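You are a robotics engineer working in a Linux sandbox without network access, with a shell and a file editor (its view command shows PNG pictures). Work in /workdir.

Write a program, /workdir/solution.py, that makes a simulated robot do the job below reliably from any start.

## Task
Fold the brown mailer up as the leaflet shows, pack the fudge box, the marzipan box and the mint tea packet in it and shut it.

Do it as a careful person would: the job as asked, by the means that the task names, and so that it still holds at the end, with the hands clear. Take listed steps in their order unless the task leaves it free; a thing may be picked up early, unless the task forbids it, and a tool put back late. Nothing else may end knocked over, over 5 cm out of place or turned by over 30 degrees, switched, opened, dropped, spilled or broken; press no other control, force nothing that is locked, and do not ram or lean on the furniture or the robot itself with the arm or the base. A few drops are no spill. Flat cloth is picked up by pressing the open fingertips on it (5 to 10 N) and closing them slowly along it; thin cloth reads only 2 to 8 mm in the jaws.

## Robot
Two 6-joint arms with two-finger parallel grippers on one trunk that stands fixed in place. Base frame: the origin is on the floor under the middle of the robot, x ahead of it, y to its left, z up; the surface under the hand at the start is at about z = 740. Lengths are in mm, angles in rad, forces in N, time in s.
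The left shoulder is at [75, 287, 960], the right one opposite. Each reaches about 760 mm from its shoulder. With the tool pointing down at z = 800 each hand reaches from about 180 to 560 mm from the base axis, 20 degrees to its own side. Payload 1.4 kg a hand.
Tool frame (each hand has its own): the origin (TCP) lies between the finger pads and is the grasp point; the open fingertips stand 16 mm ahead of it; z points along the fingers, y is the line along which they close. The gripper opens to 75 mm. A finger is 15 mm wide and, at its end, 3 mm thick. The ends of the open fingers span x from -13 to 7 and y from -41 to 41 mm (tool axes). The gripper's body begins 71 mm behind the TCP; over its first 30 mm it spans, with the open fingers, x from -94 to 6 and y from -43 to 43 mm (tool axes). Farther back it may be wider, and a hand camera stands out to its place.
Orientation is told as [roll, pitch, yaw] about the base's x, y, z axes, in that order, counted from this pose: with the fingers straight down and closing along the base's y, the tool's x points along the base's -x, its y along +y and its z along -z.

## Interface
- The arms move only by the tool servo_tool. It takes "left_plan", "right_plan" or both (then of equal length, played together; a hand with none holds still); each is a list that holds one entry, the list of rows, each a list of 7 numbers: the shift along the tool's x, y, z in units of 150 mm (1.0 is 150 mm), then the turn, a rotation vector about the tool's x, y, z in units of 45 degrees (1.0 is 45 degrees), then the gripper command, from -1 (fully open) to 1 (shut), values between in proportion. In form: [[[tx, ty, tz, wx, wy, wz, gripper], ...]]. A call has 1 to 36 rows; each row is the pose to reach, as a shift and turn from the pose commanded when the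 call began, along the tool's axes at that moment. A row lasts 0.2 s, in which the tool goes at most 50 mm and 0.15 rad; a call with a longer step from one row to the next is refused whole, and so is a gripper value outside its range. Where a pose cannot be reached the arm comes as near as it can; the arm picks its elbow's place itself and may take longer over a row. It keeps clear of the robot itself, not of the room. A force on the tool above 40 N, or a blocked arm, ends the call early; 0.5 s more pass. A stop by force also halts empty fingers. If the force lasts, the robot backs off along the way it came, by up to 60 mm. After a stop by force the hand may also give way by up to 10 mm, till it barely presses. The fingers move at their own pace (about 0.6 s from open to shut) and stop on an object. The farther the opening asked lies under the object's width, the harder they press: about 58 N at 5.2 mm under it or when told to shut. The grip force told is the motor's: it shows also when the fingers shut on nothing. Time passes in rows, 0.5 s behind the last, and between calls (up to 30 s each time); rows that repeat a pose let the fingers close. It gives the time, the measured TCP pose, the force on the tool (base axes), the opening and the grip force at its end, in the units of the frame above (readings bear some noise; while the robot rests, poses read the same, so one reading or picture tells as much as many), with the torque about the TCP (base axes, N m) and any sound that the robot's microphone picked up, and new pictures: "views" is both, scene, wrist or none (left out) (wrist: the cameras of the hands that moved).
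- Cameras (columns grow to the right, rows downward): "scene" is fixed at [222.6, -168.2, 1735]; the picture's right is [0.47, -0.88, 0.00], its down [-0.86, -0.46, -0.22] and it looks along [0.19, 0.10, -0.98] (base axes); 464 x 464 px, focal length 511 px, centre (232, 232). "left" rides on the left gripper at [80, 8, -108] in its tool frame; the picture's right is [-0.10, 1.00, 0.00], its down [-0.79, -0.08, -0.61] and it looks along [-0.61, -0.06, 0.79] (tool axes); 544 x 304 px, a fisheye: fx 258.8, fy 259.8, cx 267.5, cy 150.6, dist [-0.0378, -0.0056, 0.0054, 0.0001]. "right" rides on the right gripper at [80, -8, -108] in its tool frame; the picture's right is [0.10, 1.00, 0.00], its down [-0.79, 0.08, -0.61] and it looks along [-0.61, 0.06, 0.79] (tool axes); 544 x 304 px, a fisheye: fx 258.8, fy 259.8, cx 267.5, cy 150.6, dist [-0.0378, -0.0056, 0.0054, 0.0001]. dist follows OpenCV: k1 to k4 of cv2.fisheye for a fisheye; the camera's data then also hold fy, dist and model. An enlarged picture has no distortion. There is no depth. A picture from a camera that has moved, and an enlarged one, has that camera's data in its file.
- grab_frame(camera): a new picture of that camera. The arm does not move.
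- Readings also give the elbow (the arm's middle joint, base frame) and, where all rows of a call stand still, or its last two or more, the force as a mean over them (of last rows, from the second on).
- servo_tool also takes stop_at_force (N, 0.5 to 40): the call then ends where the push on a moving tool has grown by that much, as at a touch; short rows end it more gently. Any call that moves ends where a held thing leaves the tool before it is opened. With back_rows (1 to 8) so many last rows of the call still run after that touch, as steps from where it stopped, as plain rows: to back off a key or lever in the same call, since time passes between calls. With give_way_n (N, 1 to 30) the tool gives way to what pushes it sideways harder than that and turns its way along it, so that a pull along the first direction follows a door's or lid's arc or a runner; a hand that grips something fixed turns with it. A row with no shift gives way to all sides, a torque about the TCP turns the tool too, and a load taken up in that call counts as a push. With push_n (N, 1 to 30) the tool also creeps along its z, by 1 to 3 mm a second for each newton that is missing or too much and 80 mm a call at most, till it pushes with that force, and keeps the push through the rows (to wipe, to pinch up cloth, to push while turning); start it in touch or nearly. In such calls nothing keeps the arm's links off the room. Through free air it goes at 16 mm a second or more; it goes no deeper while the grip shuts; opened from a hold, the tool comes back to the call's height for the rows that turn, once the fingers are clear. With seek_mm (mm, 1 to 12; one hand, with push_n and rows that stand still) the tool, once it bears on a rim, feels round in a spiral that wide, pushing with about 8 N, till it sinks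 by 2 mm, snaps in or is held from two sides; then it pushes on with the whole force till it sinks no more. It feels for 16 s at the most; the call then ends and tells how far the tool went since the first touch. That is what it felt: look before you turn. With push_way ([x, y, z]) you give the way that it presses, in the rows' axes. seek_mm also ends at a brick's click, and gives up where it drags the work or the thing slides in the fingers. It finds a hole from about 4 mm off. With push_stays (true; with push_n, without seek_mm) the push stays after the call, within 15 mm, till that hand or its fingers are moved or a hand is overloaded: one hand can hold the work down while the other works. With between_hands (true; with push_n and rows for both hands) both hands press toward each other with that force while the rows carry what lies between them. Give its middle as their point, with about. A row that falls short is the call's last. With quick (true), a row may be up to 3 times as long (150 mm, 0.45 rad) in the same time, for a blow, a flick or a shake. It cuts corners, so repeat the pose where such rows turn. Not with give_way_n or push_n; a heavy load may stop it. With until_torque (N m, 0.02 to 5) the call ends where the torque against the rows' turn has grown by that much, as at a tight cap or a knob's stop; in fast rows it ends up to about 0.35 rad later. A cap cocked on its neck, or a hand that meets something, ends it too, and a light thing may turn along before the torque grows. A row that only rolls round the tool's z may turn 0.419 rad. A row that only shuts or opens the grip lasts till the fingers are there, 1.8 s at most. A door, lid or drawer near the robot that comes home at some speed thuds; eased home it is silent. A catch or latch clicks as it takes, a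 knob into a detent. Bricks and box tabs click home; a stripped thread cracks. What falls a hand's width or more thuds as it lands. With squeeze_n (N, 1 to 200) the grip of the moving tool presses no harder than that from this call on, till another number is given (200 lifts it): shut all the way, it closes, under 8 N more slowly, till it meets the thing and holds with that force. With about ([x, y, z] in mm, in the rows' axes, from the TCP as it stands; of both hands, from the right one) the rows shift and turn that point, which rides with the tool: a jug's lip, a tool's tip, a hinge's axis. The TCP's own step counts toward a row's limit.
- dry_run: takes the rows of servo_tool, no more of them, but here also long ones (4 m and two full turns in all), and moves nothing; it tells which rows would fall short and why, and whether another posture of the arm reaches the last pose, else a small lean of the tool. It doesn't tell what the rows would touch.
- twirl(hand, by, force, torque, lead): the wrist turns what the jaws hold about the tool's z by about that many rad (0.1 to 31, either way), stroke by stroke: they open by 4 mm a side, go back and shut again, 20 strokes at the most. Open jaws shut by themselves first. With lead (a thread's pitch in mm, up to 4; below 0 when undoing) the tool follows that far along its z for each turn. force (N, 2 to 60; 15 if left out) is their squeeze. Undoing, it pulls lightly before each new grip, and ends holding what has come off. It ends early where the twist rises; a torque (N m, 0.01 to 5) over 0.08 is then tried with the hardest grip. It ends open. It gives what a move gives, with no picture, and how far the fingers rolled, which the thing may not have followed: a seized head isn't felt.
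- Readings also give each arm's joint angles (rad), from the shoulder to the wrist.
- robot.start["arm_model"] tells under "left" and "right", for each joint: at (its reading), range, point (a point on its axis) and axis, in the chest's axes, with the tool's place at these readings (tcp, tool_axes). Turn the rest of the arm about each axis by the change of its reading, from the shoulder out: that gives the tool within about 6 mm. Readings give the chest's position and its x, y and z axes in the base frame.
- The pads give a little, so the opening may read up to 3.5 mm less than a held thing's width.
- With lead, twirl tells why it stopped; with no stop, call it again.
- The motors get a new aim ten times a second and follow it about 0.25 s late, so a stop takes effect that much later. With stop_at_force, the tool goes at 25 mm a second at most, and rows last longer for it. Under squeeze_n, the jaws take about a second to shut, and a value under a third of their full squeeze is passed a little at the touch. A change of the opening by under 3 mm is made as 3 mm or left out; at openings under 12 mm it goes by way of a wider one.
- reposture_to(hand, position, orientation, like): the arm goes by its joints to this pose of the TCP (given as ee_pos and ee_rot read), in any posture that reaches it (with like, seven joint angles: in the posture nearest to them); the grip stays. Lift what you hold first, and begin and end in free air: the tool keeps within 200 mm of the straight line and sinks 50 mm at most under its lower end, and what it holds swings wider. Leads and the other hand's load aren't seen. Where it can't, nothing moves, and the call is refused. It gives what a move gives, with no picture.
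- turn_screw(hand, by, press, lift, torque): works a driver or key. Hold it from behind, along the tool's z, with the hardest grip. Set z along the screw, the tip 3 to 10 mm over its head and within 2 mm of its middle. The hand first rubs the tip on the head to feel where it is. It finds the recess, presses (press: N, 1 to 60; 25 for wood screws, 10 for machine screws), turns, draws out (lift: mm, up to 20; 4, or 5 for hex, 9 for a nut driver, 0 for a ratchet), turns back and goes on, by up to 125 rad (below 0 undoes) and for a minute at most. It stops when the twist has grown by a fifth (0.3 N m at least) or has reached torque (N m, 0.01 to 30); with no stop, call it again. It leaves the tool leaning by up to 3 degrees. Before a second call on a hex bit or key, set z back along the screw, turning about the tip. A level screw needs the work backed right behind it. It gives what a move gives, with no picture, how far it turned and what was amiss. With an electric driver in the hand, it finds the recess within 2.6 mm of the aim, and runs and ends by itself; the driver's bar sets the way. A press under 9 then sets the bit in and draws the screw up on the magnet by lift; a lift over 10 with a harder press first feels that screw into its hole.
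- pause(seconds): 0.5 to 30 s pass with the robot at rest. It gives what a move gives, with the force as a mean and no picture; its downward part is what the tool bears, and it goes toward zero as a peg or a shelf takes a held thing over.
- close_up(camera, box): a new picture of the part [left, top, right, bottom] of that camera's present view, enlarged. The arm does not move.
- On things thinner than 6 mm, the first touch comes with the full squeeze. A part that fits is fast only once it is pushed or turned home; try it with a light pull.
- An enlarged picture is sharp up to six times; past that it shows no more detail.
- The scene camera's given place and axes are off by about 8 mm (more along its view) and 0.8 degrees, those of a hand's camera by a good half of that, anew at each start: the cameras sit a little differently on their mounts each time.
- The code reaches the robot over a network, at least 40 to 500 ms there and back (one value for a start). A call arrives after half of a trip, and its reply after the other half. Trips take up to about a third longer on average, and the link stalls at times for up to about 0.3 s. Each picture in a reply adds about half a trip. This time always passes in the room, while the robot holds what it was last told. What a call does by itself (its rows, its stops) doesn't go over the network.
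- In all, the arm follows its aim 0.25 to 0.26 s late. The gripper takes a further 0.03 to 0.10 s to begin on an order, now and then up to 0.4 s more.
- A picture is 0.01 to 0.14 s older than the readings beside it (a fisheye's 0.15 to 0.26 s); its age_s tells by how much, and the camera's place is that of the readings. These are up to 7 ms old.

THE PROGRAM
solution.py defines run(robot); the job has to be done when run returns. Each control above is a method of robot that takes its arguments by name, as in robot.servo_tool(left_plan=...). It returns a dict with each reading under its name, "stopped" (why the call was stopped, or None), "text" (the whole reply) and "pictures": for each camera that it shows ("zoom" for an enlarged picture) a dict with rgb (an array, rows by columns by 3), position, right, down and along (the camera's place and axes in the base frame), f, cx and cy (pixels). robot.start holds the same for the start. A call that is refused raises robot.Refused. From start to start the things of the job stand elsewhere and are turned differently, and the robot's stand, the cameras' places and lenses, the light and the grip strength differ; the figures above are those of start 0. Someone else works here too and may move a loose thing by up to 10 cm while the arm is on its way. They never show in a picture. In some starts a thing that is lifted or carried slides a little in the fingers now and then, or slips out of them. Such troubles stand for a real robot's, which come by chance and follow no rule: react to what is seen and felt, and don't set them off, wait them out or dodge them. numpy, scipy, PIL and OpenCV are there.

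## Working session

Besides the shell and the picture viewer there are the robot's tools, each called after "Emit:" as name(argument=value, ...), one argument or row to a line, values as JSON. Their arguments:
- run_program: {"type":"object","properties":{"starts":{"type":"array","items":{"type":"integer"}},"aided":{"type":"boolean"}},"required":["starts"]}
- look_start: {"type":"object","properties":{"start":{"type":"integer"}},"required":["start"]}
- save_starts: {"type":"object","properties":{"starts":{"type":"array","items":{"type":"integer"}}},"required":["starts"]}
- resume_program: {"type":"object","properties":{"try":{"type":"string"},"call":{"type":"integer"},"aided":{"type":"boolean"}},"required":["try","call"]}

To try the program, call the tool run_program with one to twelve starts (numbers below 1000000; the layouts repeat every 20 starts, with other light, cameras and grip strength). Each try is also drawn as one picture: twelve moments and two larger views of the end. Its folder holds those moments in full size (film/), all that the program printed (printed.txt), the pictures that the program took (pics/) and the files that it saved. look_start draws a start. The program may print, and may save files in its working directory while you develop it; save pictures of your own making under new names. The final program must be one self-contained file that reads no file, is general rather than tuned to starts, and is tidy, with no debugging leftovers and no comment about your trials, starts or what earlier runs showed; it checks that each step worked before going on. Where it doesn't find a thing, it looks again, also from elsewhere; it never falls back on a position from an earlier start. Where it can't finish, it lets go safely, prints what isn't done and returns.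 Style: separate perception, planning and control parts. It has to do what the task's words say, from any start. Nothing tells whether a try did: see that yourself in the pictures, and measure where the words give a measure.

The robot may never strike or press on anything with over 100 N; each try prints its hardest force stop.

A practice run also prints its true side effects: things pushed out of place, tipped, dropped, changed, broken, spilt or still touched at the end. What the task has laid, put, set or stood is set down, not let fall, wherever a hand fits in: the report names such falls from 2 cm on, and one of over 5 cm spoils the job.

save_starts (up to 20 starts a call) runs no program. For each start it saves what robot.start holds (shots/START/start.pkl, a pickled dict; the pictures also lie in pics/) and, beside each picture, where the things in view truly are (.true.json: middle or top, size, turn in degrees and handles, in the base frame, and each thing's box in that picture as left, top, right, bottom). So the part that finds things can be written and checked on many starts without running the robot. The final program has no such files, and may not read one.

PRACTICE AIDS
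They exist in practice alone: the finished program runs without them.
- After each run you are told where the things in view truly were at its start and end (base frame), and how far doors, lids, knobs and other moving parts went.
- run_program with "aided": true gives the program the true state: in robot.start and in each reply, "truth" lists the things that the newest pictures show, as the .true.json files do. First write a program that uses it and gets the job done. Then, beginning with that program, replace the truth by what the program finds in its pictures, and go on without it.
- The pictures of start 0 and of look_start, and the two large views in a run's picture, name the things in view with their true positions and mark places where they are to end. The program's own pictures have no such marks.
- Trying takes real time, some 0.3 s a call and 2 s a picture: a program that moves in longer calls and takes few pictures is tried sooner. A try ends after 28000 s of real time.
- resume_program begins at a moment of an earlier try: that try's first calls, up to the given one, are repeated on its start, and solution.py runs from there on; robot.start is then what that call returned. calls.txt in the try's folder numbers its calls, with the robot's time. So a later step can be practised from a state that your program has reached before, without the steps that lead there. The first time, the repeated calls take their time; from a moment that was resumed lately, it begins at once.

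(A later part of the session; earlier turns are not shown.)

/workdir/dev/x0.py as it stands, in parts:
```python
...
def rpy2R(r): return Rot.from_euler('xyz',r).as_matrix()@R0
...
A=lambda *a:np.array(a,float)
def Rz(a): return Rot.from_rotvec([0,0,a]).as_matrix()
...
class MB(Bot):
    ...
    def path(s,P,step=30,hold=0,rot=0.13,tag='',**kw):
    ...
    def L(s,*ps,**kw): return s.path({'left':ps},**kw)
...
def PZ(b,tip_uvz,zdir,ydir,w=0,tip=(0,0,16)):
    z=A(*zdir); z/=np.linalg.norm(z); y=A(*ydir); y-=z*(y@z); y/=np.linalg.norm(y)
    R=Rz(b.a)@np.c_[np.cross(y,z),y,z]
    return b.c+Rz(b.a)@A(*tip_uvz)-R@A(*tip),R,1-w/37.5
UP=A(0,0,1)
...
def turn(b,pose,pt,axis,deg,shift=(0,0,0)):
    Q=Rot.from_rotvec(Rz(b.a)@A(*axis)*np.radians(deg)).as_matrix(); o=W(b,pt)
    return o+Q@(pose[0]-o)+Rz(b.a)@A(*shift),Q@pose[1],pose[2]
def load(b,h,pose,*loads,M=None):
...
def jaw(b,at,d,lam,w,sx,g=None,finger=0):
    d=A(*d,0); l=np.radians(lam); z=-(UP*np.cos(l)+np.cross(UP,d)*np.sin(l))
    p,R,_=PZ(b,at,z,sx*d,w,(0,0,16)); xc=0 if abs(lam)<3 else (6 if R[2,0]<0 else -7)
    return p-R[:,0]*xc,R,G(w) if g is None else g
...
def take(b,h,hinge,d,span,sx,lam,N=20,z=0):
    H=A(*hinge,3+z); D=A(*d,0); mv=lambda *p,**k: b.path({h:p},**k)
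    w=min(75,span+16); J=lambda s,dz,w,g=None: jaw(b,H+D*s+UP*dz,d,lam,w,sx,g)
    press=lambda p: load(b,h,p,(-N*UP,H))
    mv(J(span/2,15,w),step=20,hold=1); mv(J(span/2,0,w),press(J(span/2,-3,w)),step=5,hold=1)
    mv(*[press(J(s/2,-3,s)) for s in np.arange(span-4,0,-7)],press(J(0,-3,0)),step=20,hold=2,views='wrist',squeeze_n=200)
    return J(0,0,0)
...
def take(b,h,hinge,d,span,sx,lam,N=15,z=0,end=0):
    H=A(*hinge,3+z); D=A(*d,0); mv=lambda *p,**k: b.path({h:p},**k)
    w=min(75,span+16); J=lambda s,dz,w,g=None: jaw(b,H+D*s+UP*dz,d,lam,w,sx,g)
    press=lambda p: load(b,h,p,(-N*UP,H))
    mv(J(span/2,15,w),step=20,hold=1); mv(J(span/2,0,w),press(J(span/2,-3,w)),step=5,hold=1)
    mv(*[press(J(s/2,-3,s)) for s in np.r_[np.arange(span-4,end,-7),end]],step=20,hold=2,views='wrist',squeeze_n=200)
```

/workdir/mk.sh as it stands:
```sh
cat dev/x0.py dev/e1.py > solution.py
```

```bash
cd /workdir
cat >> dev/x0.py <<'E'
HG={'bW':(None,(59,0),(1,0)),'fW':(None,(-59,0),(-1,0)),'lid':('bW',(122,0),(1,0)),'flap':('lid',(235,0),(1,0))}
for S,s_ in (('L',1),('R',-1)):
    HG.update({S+'bear':('bW',(90,s_*89.8),(0,s_)),S+'fear':('fW',(-90,s_*89.8),(0,s_)),S+'out':(None,(0,s_*93.2),(0,s_)),S+'top':(S+'out',(0,s_*156.2),(0,s_)),S+'in':(S+'top',(0,s_*163.1),(0,s_)),S+'wing':('lid',(180,s_*82.4),(0,s_))})
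def fold(b,pose,name,**ang):
    while name:
        par,o,d=HG[name]; pose=turn(b,pose,(*o,1.5),np.cross(A(*d,0),UP),ang.get(name,0)); name=par
    return pose
def U(b,pose,tip=(0,0,16)): return Rz(b.a).T@(pose[0]+pose[1]@A(*tip)-b.c)
def pinch(b,h,hinge,d,L,sx,top,lk,N=25,hold=15,gap=6):
    H=A(*hinge,3); D=A(*d,0); ax=np.cross(D,UP); mv=lambda *p,**k: b.path({h:p},**k)
    J=lambda dz,w,s,lam=0: turn(b,jaw(b,H+D*s+UP*dz,d,lam,w,sx),H,ax,-2.5)
    s0=L+gap-37.5; w1=L+4; s1=L-w1/2
    mv(J(60,75,s0)); mv(J(10,75,s0),step=20,hold=1)
    mv(J(0,75,s0),load(b,h,J(-3,75,s0),(-14*UP,H),(-6*UP,H+D*L)),step=5,hold=1,squeeze_n=200)
    mv(load(b,h,J(-3,w1,s1),(-20*UP-6*D,H),(-4*UP,H+D*L)),hold=2,views='wrist')
    R=lambda t,w,dz=-3: turn(b,J(0,w,s1,lk*max(0,t-8)),H,ax,t,UP*dz)
    press=lambda t,w: load(b,h,R(t,w),(-N*UP,H),(min(3,t/5)*UP,H+D*L))
    mv(press(4,w1),press(8,w1-3),press(12,w1-3),press(16,w1-6),step=6,hold=1,views='wrist')
    mv(*[press(t,w1-9) for t in np.arange(20,top+1,5)],step=6,hold=hold,views='wrist')
    mv(R(top-5,75,8),R(top-15,75,15),hold=1,views='wrist')
E
cat > dev/e1.py <<'E'
def main(robot,B):
    b=MB(robot); P=b.P; B.append(b)
    h='left'
    b.path({'right':[(A(280,-400,1000),rpy2R([0,0,-0.4]),-1)]})
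    pinch(b,h,(92,89.8),(0,1),54,1,40,0.8)
    take(b,h,(85,89.8),(0,1),52,1,0,end=14)
    J=lambda w,t,a=70,d=28: fold(b,PZ(b,(84,89.8+d,1.5),(-0.27,-1,0),(0,0,-1),w),'Lbear',Lbear=a,bW=t)
    b.L(J(14,0,85),J(14,0),step=10,hold=1,views='wrist'); b.L(J(0,0),hold=2,views='wrist')
    H=A(59,70,1.5)
    for ts in ((0,),(10,),(20,),(30,40),(50,60,70,75)):
        b.L(*[load(b,h,J(0,t),(-12*UP,H),M=(0,-0.3,0)) for t in ts],hold=1,views='wrist')
    robot.pause(seconds=6)
    b.L(J(0,60),J(0,42),hold=1,views='wrist')
    b.L(J(50,42),J(50,42,60,80),hold=1,views='wrist')
E
sh mk.sh
```

```text
(no output)
```

Emit:
run_program(
  starts=[5],
  aided=true,
)

```text
start 5: the program ran to its end; ended at 28 s after 12 calls; force stops 0; side effects: gift box left back ear is still touched; picture: runs/036_start5/film.png
truly, at the start (base frame, mm): brown mailer middle [386.0, 24.0, 741.0], turned -97.0 degrees; fudge box middle [598.0, 234.0, 749.0], turned -13.0 degrees; brown mailer inside top [390.0, 23.0, 743.0], turned -97.0 degrees; marzipan box middle [415.0, -254.0, 749.0], turned -15.0 degrees; mint tea packet middle [544.0, -218.0, 749.0], turned 103.0 degrees; waste strainer middle [361.0, 481.0, 765.0], turned -90.0 degrees; waste bowl middle [361.0, 571.0, 780.0], turned -90.0 degrees; brown mailer right inner wall middle [362.0, -169.0, 741.0], turned to 0.0 degrees (shut 90.0, open 0.0); brown mailer right front ear middle [283.0, -80.0, 741.0], turned to -0.0 degrees (shut 90.0, open 0.0); brown mailer right wall top middle [366.0, -135.0, 741.0], turned to 0.0 degrees (shut 90.0, open 0.0); brown mailer right outer wall middle [370.0, -100.0, 741.0], turned to -0.0 degrees (shut 90.0, open 0.0); thumb screw middle [451.0, 481.0, 779.0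], turned -90.0 degrees; brown mailer right back ear middle [460.0, -103.0, 741.0], turned to 0.0 degrees (shut 90.0, open 0.0); waste gasket middle [451.0, 571.0, 765.0], turned -90.0 degrees; brown mailer front wall middle [297.0, 35.0, 741.0], turned to 0.0 degrees (shut 90.0, open 0.0); long slat middle [461.0, -353.0, 770.0], turned -180.0 degrees
truly, at the end (base frame, mm): brown mailer middle [387.0, 22.0, 742.0], turned -98.0 degrees; fudge box middle [598.0, 234.0, 749.0], turned -13.0 degrees; brown mailer inside top [391.0, 21.0, 743.0], turned -98.0 degrees; marzipan box middle [415.0, -254.0, 749.0], turned -15.0 degrees; mint tea packet middle [544.0, -218.0, 749.0], turned 103.0 degrees; brown mailer left back ear middle [490.0, 114.0, 763.0], turned to 53.4 degrees (shut 90.0, open 0.0); brown mailer left outer wall middle [405.0, 146.0, 742.0], turned to 0.1 degrees (shut 90.0, open 0.0); brown mailer left wall top middle [410.0, 180.0, 742.0], turned to -0.0 degrees (shut 90.0, open 0.0); brown mailer left lid wing middle [580.0, 100.0, 742.0], turned to 0.3 degrees (shut 90.0, open 0.0); brown mailer left inner wall middle [415.0, 214.0, 742.0], turned to -0.0 degrees (shut 90.0, open 0.0); brown mailer back wall middle [477.0, 9.0, 741.0], turned to -0.0 degrees (shut 90.0, open 0.0); brown mailer lid middle [565.0, -4.0, 742.0], turned to 0.1 degrees (shut 90.0, open 0.0); brown mailer left front ear middle [315.0, 150.0, 742.0], turned to 0.1 degrees (shut 90.0, open 0.0); brown mailer front wall middle [298.0, 35.0, 742.0], turned to -0.0 degrees (shut 90.0, open 0.0); brown mailer tuck flap middle [649.0, -16.0, 742.0], turned to -0.0 degrees (shut 90.0, open 0.0); brown mailer right back ear middle [459.0, -106.0, 742.0], turned to 0.0 degrees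 (shut 90.0, open 0.0)
truly, parts that move: brown mailer right inner wall turns from 90 (shut) to 0 (open) degrees: 0 at the start, 0 to 0 on the way, 0 at the end; brown mailer right front ear turns from 90 (shut) to 0 (open) degrees: -0 at the start, -0 to -0 on the way, -0 at the end; brown mailer right wall top turns from 90 (shut) to 0 (open) degrees: 0 at the start, 0 to 0 on the way, 0 at the end; brown mailer right outer wall turns from 90 (shut) to 0 (open) degrees: -0 at the start, -0 to -0 on the way, -0 at the end; brown mailer right back ear turns from 90 (shut) to 0 (open) degrees: 0 at the start, 0 to 0 on the way, 0 at the end; brown mailer front wall turns from 90 (shut) to 0 (open) degrees: 0 at the start, 0 to 0 on the way, -0 at the end; brown mailer left inner wall turns from 90 (shut) to 0 (open) degrees: 0 at the start, 0 to 0 on the way, -0 at the end; brown mailer left back ear turns from 90 (shut) to 0 (open) degrees: 0 at the start, 0 to 53.4 on the way, 53.4 at the end
```

```bash
cd /workdir; ./lg "" 200
```

```text
1 R[-52 -434 244] r1 F[-4 2 -3] w75/0
2 L[98 117 62] r2 F[-8 1 0] w75/0
3 L[93 115 14] r1 F[0 0 2] w75/0
4 L[91 115 -2] r2 F[-4 1 23] w75/0
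5 L[90 113 -3] r3 F[-3 5 26] w61/16 M[387 27 742]-7 t0
6 L[91 115 6] r2 F[2 1 25] w52/8 Lbear=16 M[386 24 742]-8 t0
7 L[90 110 17] r8 F[-1 -3 26] w51/10 Lbear=41 M[386 24 742]-8 t0
8 L[101 114 32] r1 F[1 -1 1] w75/0 Lbear=18 M[387 23 742]-8 t0
9 L[87 116 20] r1 F[-5 1 2] w68/0
10 L[84 117 0] r2 F[-6 2 17] w68/0
11 L[79 113 10] r4 F[-2 8 31] w23/48 Lbear=42 M[387 22 742]-8 t0
12 L[80 108 24] r22 F[0 5 21] w16/16 Lbear=53 M[387 22 742]-8 t0 {'left hand out of reach, approached as far as the arm can': "row 3 (row 3: the arm can't take that pose from this posture; short by 4.
```

```bash
cd /workdir; ls; cat dev/x0.py
```

```text
dev
lg
mk.sh
pics
runs
shots
solution.py
start0
tmp
import numpy as np, pickle, os, time
from scipy.spatial.transform import Rotation as Rot
R0=np.diag([-1.,1,-1])
def rpy2R(r): return Rot.from_euler('xyz',r).as_matrix()@R0
def R2rpy(R): return Rot.from_matrix(R@R0).as_euler('xyz')
LOG=open('log.txt','w')
def log(*a):
    print(*a,file=LOG); LOG.flush()
np.set_printoptions(precision=1,suppress=True,linewidth=200)
class Bot:
    def __init__(s,robot):
        s.r=robot; s.last=robot.start; s.cmd={}; s.g={}; s.rec=[]
        for h in('left','right'):
            s.cmd[h]=s.meas(h); s.g[h]=-1
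    def meas(s,h): return np.array(s.last[h+'_ee_pos'],float),rpy2R(s.last[h+'_ee_rot'])
    def rows(s,h,poses):
        p0,Q=s.cmd[h]
        return [list(map(float,np.r_[Q.T@(p-p0)/150,Rot.from_matrix(Q.T@R).as_rotvec()/(np.pi/4),g])) for p,R,g in poses]
    def move(s,tg,step=30,hold=0,**kw):
        n=1
        for h,(p,R,g) in tg.items():
            p0,Q=s.cmd[h]
            n=max(n,int(np.ceil(np.linalg.norm(p-p0)/step)),int(np.ceil(Rot.from_matrix(Q.T@R).magnitude()/0.13)))
        P={}
        for h,(p,R,g) in tg.items():
            p0,Q=s.cmd[h]; w=Rot.from_matrix(Q.T@R).as_rotvec()
            P[h]=[(p0+(p-p0)*t,Q@Rot.from_rotvec(w*t).as_matrix(),g) for t in list(np.arange(1,n+1)/n)+[1]*hold]
        t0=time.time()
        r=s.r.servo_tool(**{h+'_plan':[s.rows(h,P[h])] for h in P},**kw)
        for h in P: s.cmd[h]=P[h][-1][:2]; s.g[h]=P[h][-1][2]
        s.last=r; s.rec.append({k:v for k,v in r.items()})
        for h in P:
            p,R=s.meas(h)
            log(h,n,'cmd',s.cmd[h][0],'err',p-s.cmd[h][0],np.degrees(Rot.from_matrix(R@s.cmd[h][1].T).as_rotvec()),'F',r[h+'_wrist_force'],'w',r[h+'_width'],r['stopped'],'t',r['clock'],round(time.time()-t0,2))
        return r
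A=lambda *a:np.array(a,float)
def Rz(a): return Rot.from_rotvec([0,0,a]).as_matrix()
SH={'brown mailer ':'','left ':'L','right ':'R','front ':'f','back ':'b','outer wall':'out','inner wall':'in','wall top':'top','wall':'W','lid wing':'wing'}
def short(n):
    for a,b in SH.items(): n=n.replace(a,b)
    return n
class MB(Bot):
    def __init__(s,robot,c=None,a=None):
        Bot.__init__(s,robot); s.ang={}; s.kin={h:Kin(robot.start,h) for h in ('left','right')}
        s.truth(robot.start)
        if c is None: s.c=A(*getattr(s,'tc',A(0,0))[:2],740); s.a=getattr(s,'ta',0)
        else: s.c=A(*c,740); s.a=np.radians(a)
        s.states=[]
        if robot.start['clock']>0.5:
            import glob
            best=None
            for f in sorted(glob.glob('/workdir/runs/*/state.pkl'))[::-1][:40]:
                for st in pickle.load(open(f,'rb')):
                    d=abs(st['clock']-robot.start['clock'])*3+sum(np.abs(A(*robot.start[h+'_ee_pos'])-st[h]).sum() for h in ('left','right'))
                    if best is None or d<best[0]: best=(d,st,f)
            if best:
                log('resume',round(best[0],1),best[2][14:18])
                if best[0]<3:
                    s.cmd=dict(best[1]['cmd']); s.g=dict(best[1]['g'])
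                    if c is None: s.c,s.a=best[1]['ca']
    def save(s):
        r=s.last; s.states.append(dict(clock=r['clock'],left=A(*r['left_ee_pos']),right=A(*r['right_ee_pos']),cmd=dict(s.cmd),g=dict(s.g),ca=(s.c,s.a)))
        pickle.dump(s.states,open('state.pkl','wb'))
    def truth(s,r):
        o=[]
        for t in r.get('truth',[]):
            if t['name']=='brown mailer': s.tc=A(*t['centre']); s.ta=np.radians(t['yaw']+90); o.append('M%s%d t%s'%(A(*t['centre']),t['yaw']+90,t['tilt']))
            elif 'now' in t and 'mailer' in t['name']:
                s.ang[short(t['name'])]=t['now']
                if abs(t['now'])>0.5: o.append('%s=%.0f'%(short(t['name']),t['now']))
        return ' '.join(sorted(o))
    def ori(s,yaw,lu=0,lv=0):
        return Rz(s.a)@Rot.from_rotvec(np.radians([-lv,lu,0])).as_matrix()@Rz(np.radians(yaw))@R0
    def P(s,u,v,z,o,g=1,tip=(0,0,16)):
        R=s.ori(*o); return (s.c+Rz(s.a)@A(u,v,z)-R@A(*tip),R,g)
    def tip(s,h,tip=(0,0,16)):
        p,R=s.meas(h); return Rz(s.a).T@(p+R@A(*tip)-s.c)
    def path(s,P,step=30,hold=0,rot=0.13,tag='',**kw):
        K=max(len(v) for v in P.values()); out={h:[] for h in P}; cur={h:s.cmd[h] for h in P}
        for k in range(K):
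            tg={h:P[h][min(k,len(P[h])-1)] for h in P}; n=1
            for h,(p,R,g) in tg.items():
                n=max(n,int(np.ceil(np.linalg.norm(p-cur[h][0])/step)),int(np.ceil(Rot.from_matrix(cur[h][1].T@R).magnitude()/rot)))
            for h,(p,R,g) in tg.items():
                p0,Q=cur[h]; w=Rot.from_matrix(Q.T@R).as_rotvec()
                out[h]+=[(p0+(p-p0)*t,Q@Rot.from_rotvec(w*t).as_matrix(),g) for t in np.arange(1,n+1)/n]; cur[h]=(p,R)
        for h in P: out[h]+=[out[h][-1]]*hold
        N=len(out[h]); views=kw.pop('views',None)
        for i in range(0,N,36):
            k2=dict(kw)
            if views and i+36>=N: k2['views']=views
            r=s.r.servo_tool(**{h+'_plan':[s.rows(h,out[h][i:i+36])] for h in P},**k2)
            s.last=r; s.rec.append(r)
            for h in P: s.cmd[h]=out[h][i:i+36][-1][:2]; s.g[h]=out[h][-1][2]
            r['cmd']=dict(s.cmd)
            if r['stopped']:
                for h in P: s.cmd[h]=s.meas(h)
                break
        s.save()
        t='#%.1f %s '%(r['clock'],tag)
        for h in P:
            p,R=s.meas(h); Q=Rz(s.a).T
            t+='%s%s r%.0f F%s w%.0f/%.0f '%(h[0].upper(),s.tip(h).round(),np.degrees(Rot.from_matrix(R@s.cmd[h][1].T).magnitude()),(Q@r[h+'_wrist_force']).round(0),r[h+'_width'],r[h+'_finger_force'])
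        ex={k:v for k,v in r.items() if not any(k.endswith(e) for e in ('stopped','text','clock','_pos','_rot','_force','_torque','_width','angles','_elbow','z of','position','axes','truth','pictures','cmd','mean force'))}
        log(t,r['stopped'] or '',s.truth(r) if views else '',ex or '')
        if any('short' in str(v) for v in ex.values()): raise RuntimeError('short')
        return r
    def F(s,h,pose,f,at=(0,0,16)):
        p,R,g=pose; K=s.kin[h]
        q,m=K.ik(p,R,A(*s.last[h+'_joint angles'])[[0,1,3,4,5,6]])
        _,_,pts,axs=K.fk(q)
        tau=np.cross(axs,p+R@A(*at)-pts)@(Rz(s.a)@A(*f))/1000
        p2,R2,_,_=K.fk(q+tau/A(320,320,320,15,15,10))
        return p2,R2,g
    def L(s,*ps,**kw): return s.path({'left':ps},**kw)
    def R(s,*ps,**kw): return s.path({'right':ps},**kw)
    def zoom(s,h,half=40,c=None):
        c=c or {'right':(261,122),'left':(268,122)}[h]
        r=s.r.close_up(camera=h,box=[c[0]-half,c[1]-half,c[0]+half,c[1]+half]); s.rec.append(r); return r
class Kin:
    def __init__(s,start,h):
        m=start['arm_model'][h]; idx=[0,1,3,4,5,6]; o=A(*start['chest position'])
        s.q0=A(*m['at'])[idx]; s.lim=A(*m['range'])[idx]; s.pt=A(*m['point'])[idx]+o
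        s.ax=A(*m['axis'])[idx]; s.ax/=np.linalg.norm(s.ax,axis=1)[:,None]
        s.p=A(*m['tcp'])+o; s.R=Rot.from_matrix(A(*m['tool_axes']).T).as_matrix()
    def fk(s,q):
        R=np.eye(3); t=np.zeros(3); pts=[]; axs=[]
        for i in range(6):
            pts.append(R@s.pt[i]+t); axs.append(R@s.ax[i])
            Q=cv2.Rodrigues(s.ax[i]*(q[i]-s.q0[i]))[0]
            t=t+R@(s.pt[i]-Q@s.pt[i]); R=R@Q
        return R@s.p+t,R@s.R,np.array(pts),np.array(axs)
    def ik(s,p,R,q=None):
        q=(s.q0 if q is None else q).copy()
        for it in range(60):
            P,Q,pts,axs=s.fk(q)
            e=np.r_[(p-P)/200,cv2.Rodrigues(R@Q.T)[0].ravel()]
            if np.abs(e).max()<1e-4: break
            J=np.r_[np.cross(axs,P-pts).T/200,axs.T]
            d=np.linalg.solve(J.T@J+1e-4*np.eye(6),J.T@e)
            q+=d*min(1,0.4/np.abs(d).max())
        return q,np.minimum(q-s.lim[:,0],s.lim[:,1]-q).min() if np.abs(e).max()<1e-3 else -9
import cv2

def run(robot):
    import traceback
    B=[]
    try: main(robot,B)
    except Exception: log(traceback.format_exc()[-200:])
    pickle.dump((robot.start,[{k:({c:{a:v for a,v in p.items() if a!='rgb'} for c,p in v.items()} if k=='pictures' else v) for k,v in r.items()} for r in B[0].rec]),open('rec.pkl','wb'))
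def PZ(b,tip_uvz,zdir,ydir,w=0,tip=(0,0,16)):
    z=A(*zdir); z/=np.linalg.norm(z); y=A(*ydir); y-=z*(y@z); y/=np.linalg.norm(y)
    R=Rz(b.a)@np.c_[np.cross(y,z),y,z]
    return b.c+Rz(b.a)@A(*tip_uvz)-R@A(*tip),R,1-w/37.5
UP=A(0,0,1)
def look(b,h,tag=''):
    r=b.r.close_up(camera=h,box=[122,2,422,302]); b.rec.append(r); log('#',tag,b.truth(r))
def lift(b,h,edge,d,L,push,T,end,s=1,lean=9,side=10,w=30,watch=0,over=25,da=3.):
    edge=A(*edge,0); d=A(*d,0); e=np.cross(UP,d); l=np.radians(lean)
    zd=-(UP*np.cos(l)+d*np.sin(l)+e*np.tan(np.radians(side))); tip=(0,s*w/2,16)
    Q=lambda p,f=(0,0,0):b.F(h,PZ(b,p,zd,s*(d+e*np.tan(np.radians(12*np.sign(side)))),w,tip),f,tip)
    p=edge+7*d
    b.path({h:[Q(p+UP*over),Q(p+UP*25)]})
    r=b.path({h:[Q(p+UP*10),Q(p-UP*2)]},step=5,hold=1)
    z0=b.tip(h,tip)[2]+0.12*(r[h+'_wrist_force'][2]-3)
    b.path({h:[Q(edge+2*d+z0*UP,-5*UP),Q(edge+z0*UP,-push*d-8*UP)]},step=6)
    c=b.tip(h,tip); c[2]=z0; hinge=c-L*d; log('contact',c)
    W=[]
    for t in np.radians(np.arange(0,end+.1,da)):
        rad=d*np.cos(t)+UP*np.sin(t); tan=UP*np.cos(t)-d*np.sin(t)
        W.append(Q(hinge+L*rad,-push*rad+tan*T*min(1,t/0.25)))
    watch=watch or 99
    for i in range(0,len(W),watch): b.path({h:W[i:i+watch]},views='wrist')
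    p=b.tip(h,tip)
    b.path({h:[Q(p+4*d),Q(p+25*d)]},step=10,views='wrist')
    return Q,hinge
def pinch_pose(b,h,a,d,psi,w,lam=0,N=0,T=0,g=1,sx=1):
    d=A(*d,0); psi=np.radians(psi); lam=np.radians(lam)
    y=d*np.cos(psi)+UP*np.sin(psi); n=UP*np.cos(psi)-d*np.sin(psi); e=np.cross(UP,d)
    z=-(n*np.cos(lam)+e*np.sin(lam))
    tip=(0,-sx*w/2,16)
    p,R,_=PZ(b,a,z,sx*y,w,tip)
    return FF(b,h,(p,R,g),[(-N*UP,tip),(T*n,(0,sx*w/2,16))])
def FF(b,h,pose,loads):
    p,R,g=pose; K=b.kin[h]
    q,m=K.ik(p,R,A(*b.last[h+'_joint angles'])[[0,1,3,4,5,6]])
    if m<0.05: log('margin',round(m,2),q)
    _,_,pts,axs=K.fk(q)
    tau=sum(np.cross(axs,p+R@A(*at)-pts)@(Rz(b.a)@A(*f))/1000 for f,at in loads)
    p2,R2,_,_=K.fk(q+tau/A(320,320,320,15,15,10))
    return p2,R2,g
def G(w): return 1-w/37.5
def W(b,p): return b.c+Rz(b.a)@A(*p)
def turn(b,pose,pt,axis,deg,shift=(0,0,0)):
    Q=Rot.from_rotvec(Rz(b.a)@A(*axis)*np.radians(deg)).as_matrix(); o=W(b,pt)
    return o+Q@(pose[0]-o)+Rz(b.a)@A(*shift),Q@pose[1],pose[2]
def load(b,h,pose,*loads,M=None):
    p,R,g=pose; K=b.kin[h]
    q,m=K.ik(p,R,A(*b.last[h+'_joint angles'])[[0,1,3,4,5,6]])
    _,_,pts,axs=K.fk(q); tau=np.zeros(6)
    for f,at in loads: tau+=np.cross(axs,W(b,at)-pts)@(Rz(b.a)@A(*f))/1000
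    if M is not None: tau+=axs@(Rz(b.a)@A(*M))
    q=q+tau/A(320,320,320,15,15,10); m=min(m,np.minimum(q-K.lim[:,0],K.lim[:,1]-q).min())
    if m<0.03: log('margin',round(m,2),q)
    p2,R2,_,_=K.fk(q)
    return p2,R2,g
def jaw(b,at,d,lam,w,sx,g=None,finger=0):
    d=A(*d,0); l=np.radians(lam); z=-(UP*np.cos(l)+np.cross(UP,d)*np.sin(l))
    p,R,_=PZ(b,at,z,sx*d,w,(0,0,16)); xc=0 if abs(lam)<3 else (6 if R[2,0]<0 else -7)
    return p-R[:,0]*xc,R,G(w) if g is None else g
def gg(pose,g): return pose[0],pose[1],g
def pinch(b,h,hinge,d,L,sx,lam,top,sq=10,N=25,hold=15):
    H=A(*hinge,3); D=A(*d,0); ax=np.cross(D,UP); mv=lambda *p,**k: b.path({h:p},**k)
    w=min(75,L+16)
    J=lambda dz,g=None: turn(b,jaw(b,H+D*L/2+UP*dz,d,lam,w,sx,g),H,ax,-2.5)
    mv(J(60)); mv(J(12),step=20,hold=1)
    press=lambda p,T: load(b,h,p,(-N*UP,H),(T*UP,H+D*L))
    mv(J(0),press(J(-3),-3),step=5,hold=1)
    r=mv(press(J(-3,1),-3),hold=4,views='wrist',squeeze_n=sq)
    R=lambda t,g=1,dz=-3: turn(b,J(0,g),H,ax,t,UP*dz)
    mv(*[press(R(t),min(3,t/5)) for t in np.arange(5,top+1,5)],step=6,hold=hold,views='wrist')
    mv(R(top-5,G(75),8),R(top-15,G(75),15),hold=1,views='wrist')
def take(b,h,hinge,d,span,sx,lam,N=20,z=0):
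    H=A(*hinge,3+z); D=A(*d,0); mv=lambda *p,**k: b.path({h:p},**k)
    w=min(75,span+16); J=lambda s,dz,w,g=None: jaw(b,H+D*s+UP*dz,d,lam,w,sx,g)
    press=lambda p: load(b,h,p,(-N*UP,H))
    mv(J(span/2,15,w),step=20,hold=1); mv(J(span/2,0,w),press(J(span/2,-3,w)),step=5,hold=1)
    mv(*[press(J(s/2,-3,s)) for s in np.arange(span-4,0,-7)],press(J(0,-3,0)),step=20,hold=2,views='wrist',squeeze_n=200)
    return J(0,0,0)
def pinch(b,h,hinge,d,L,sx,top,N=25,hold=15,gap=6):
    H=A(*hinge,3); D=A(*d,0); ax=np.cross(D,UP); mv=lambda *p,**k: b.path({h:p},**k)
    J=lambda dz,w,s: turn(b,jaw(b,H+D*s+UP*dz,d,0,w,sx),H,ax,-2.5)
    s0=L+gap-37.5; w1=L+4; s1=L-w1/2
    mv(J(60,75,s0)); mv(J(10,75,s0),step=20,hold=1)
    mv(J(0,75,s0),load(b,h,J(-3,75,s0),(-14*UP,H),(-6*UP,H+D*L)),step=5,hold=1,squeeze_n=200)
    mv(load(b,h,J(-3,w1,s1),(-20*UP-6*D,H),(-4*UP,H+D*L)),hold=2,views='wrist')
    R=lambda t,w,dz=-3: turn(b,J(0,w,s1),H,ax,t,UP*dz)
    press=lambda t,w: load(b,h,R(t,w),(-N*UP,H),(min(3,t/5)*UP,H+D*L))
    mv(press(4,w1),press(8,w1-3),press(12,w1-3),press(16,w1-6),step=6,hold=1,views='wrist')
    mv(*[press(t,0) for t in np.arange(20,top+1,5)],step=6,hold=hold,views='wrist',squeeze_n=12)
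    mv(R(top-5,75,8),R(top-15,75,15),hold=1,views='wrist',squeeze_n=200)
def take(b,h,hinge,d,span,sx,lam,N=15,z=0,end=0):
    H=A(*hinge,3+z); D=A(*d,0); mv=lambda *p,**k: b.path({h:p},**k)
    w=min(75,span+16); J=lambda s,dz,w,g=None: jaw(b,H+D*s+UP*dz,d,lam,w,sx,g)
    press=lambda p: load(b,h,p,(-N*UP,H))
    mv(J(span/2,15,w),step=20,hold=1); mv(J(span/2,0,w),press(J(span/2,-3,w)),step=5,hold=1)
    mv(*[press(J(s/2,-3,s)) for s in np.r_[np.arange(span-4,end,-7),end]],step=20,hold=2,views='wrist',squeeze_n=200)
HG={'bW':(None,(59,0),(1,0)),'fW':(None,(-59,0),(-1,0)),'lid':('bW',(122,0),(1,0)),'flap':('lid',(235,0),(1,0))}
for S,s_ in (('L',1),('R',-1)):
    HG.update({S+'bear':('bW',(90,s_*89.8),(0,s_)),S+'fear':('fW',(-90,s_*89.8),(0,s_)),S+'out':(None,(0,s_*93.2),(0,s_)),S+'top':(S+'out',(0,s_*156.2),(0,s_)),S+'in':(S+'top',(0,s_*163.1),(0,s_)),S+'wing':('lid',(180,s_*82.4),(0,s_))})
def fold(b,pose,name,**ang):
    while name:
        par,o,d=HG[name]; pose=turn(b,pose,(*o,1.5),np.cross(A(*d,0),UP),ang.get(name,0)); name=par
    return pose
def U(b,pose,tip=(0,0,16)): return Rz(b.a).T@(pose[0]+pose[1]@A(*tip)-b.c)
def pinch(b,h,hinge,d,L,sx,top,lk,N=25,hold=15,gap=6):
    H=A(*hinge,3); D=A(*d,0); ax=np.cross(D,UP); mv=lambda *p,**k: b.path({h:p},**k)
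    J=lambda dz,w,s,lam=0: turn(b,jaw(b,H+D*s+UP*dz,d,lam,w,sx),H,ax,-2.5)
    s0=L+gap-37.5; w1=L+4; s1=L-w1/2
    mv(J(60,75,s0)); mv(J(10,75,s0),step=20,hold=1)
    mv(J(0,75,s0),load(b,h,J(-3,75,s0),(-14*UP,H),(-6*UP,H+D*L)),step=5,hold=1,squeeze_n=200)
    mv(load(b,h,J(-3,w1,s1),(-20*UP-6*D,H),(-4*UP,H+D*L)),hold=2,views='wrist')
    R=lambda t,w,dz=-3: turn(b,J(0,w,s1,lk*max(0,t-8)),H,ax,t,UP*dz)
    press=lambda t,w: load(b,h,R(t,w),(-N*UP,H),(min(3,t/5)*UP,H+D*L))
    mv(press(4,w1),press(8,w1-3),press(12,w1-3),press(16,w1-6),step=6,hold=1,views='wrist')
    mv(*[press(t,w1-9) for t in np.arange(20,top+1,5)],step=6,hold=hold,views='wrist')
    mv(R(top-5,75,8),R(top-15,75,15),hold=1,views='wrist')
```

```bash
cd /workdir; cat dev/e1.py; cat mk.sh; cat lg; ls tmp; ls runs | tail -5
```

```text
def main(robot,B):
    b=MB(robot); P=b.P; B.append(b)
    h='left'
    b.path({'right':[(A(280,-400,1000),rpy2R([0,0,-0.4]),-1)]})
    pinch(b,h,(92,89.8),(0,1),54,1,40,0.8)
    take(b,h,(85,89.8),(0,1),52,1,0,end=14)
    J=lambda w,t,a=70,d=28: fold(b,PZ(b,(84,89.8+d,1.5),(-0.27,-1,0),(0,0,-1),w),'Lbear',Lbear=a,bW=t)
    b.L(J(14,0,85),J(14,0),step=10,hold=1,views='wrist'); b.L(J(0,0),hold=2,views='wrist')
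    H=A(59,70,1.5)
    for ts in ((0,),(10,),(20,),(30,40),(50,60,70,75)):
        b.L(*[load(b,h,J(0,t),(-12*UP,H),M=(0,-0.3,0)) for t in ts],hold=1,views='wrist')
    robot.pause(seconds=6)
    b.L(J(0,60),J(0,42),hold=1,views='wrist')
    b.L(J(50,42),J(50,42,60,80),hold=1,views='wrist')
cat dev/x0.py dev/e1.py > solution.py
#!/bin/bash
d=$(ls -d /workdir/runs/${1}* | tail -1); python3 - $d ${2:-220} <<'P'
import sys,re
d=sys.argv[1]; t=open(d+'/log.txt').read()
calls={}
try:
    for l in open(d+'/calls.txt'):
        w=l.split()
        if len(w)>3 and w[0].isdigit(): calls.setdefault(w[1],w[0])
except Exception: pass
t=re.sub(r' +',' ',t.replace('\n',' ')).replace('[ ','[').replace(' ]',']').replace('. ',' ').replace('.]',']').replace('-0 ','0 ')
for l in t.split('#'):
    m=re.match(r'(\d+\.\d) ',l)
    if m:
        c=min(calls,key=lambda k:abs(float(k)-float(m[1]))) if calls else None
        l=(calls[c] if c else m[1])+l[m.end()-1:]
    if l.strip(): print(l[:int(sys.argv[2])].rstrip())
P
a.png
blank.png
col.pkl
colx.npy
crop.py
fing.py
fitbody.py
fitcol.py
kp.py
log.txt
m0.png
m1.png
mont.py
prepcol.py
rect.py
show.py
tab.py
tab2.py
tops.py
032_start5
033_start5
034_start5
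035_start5
036_start5
```

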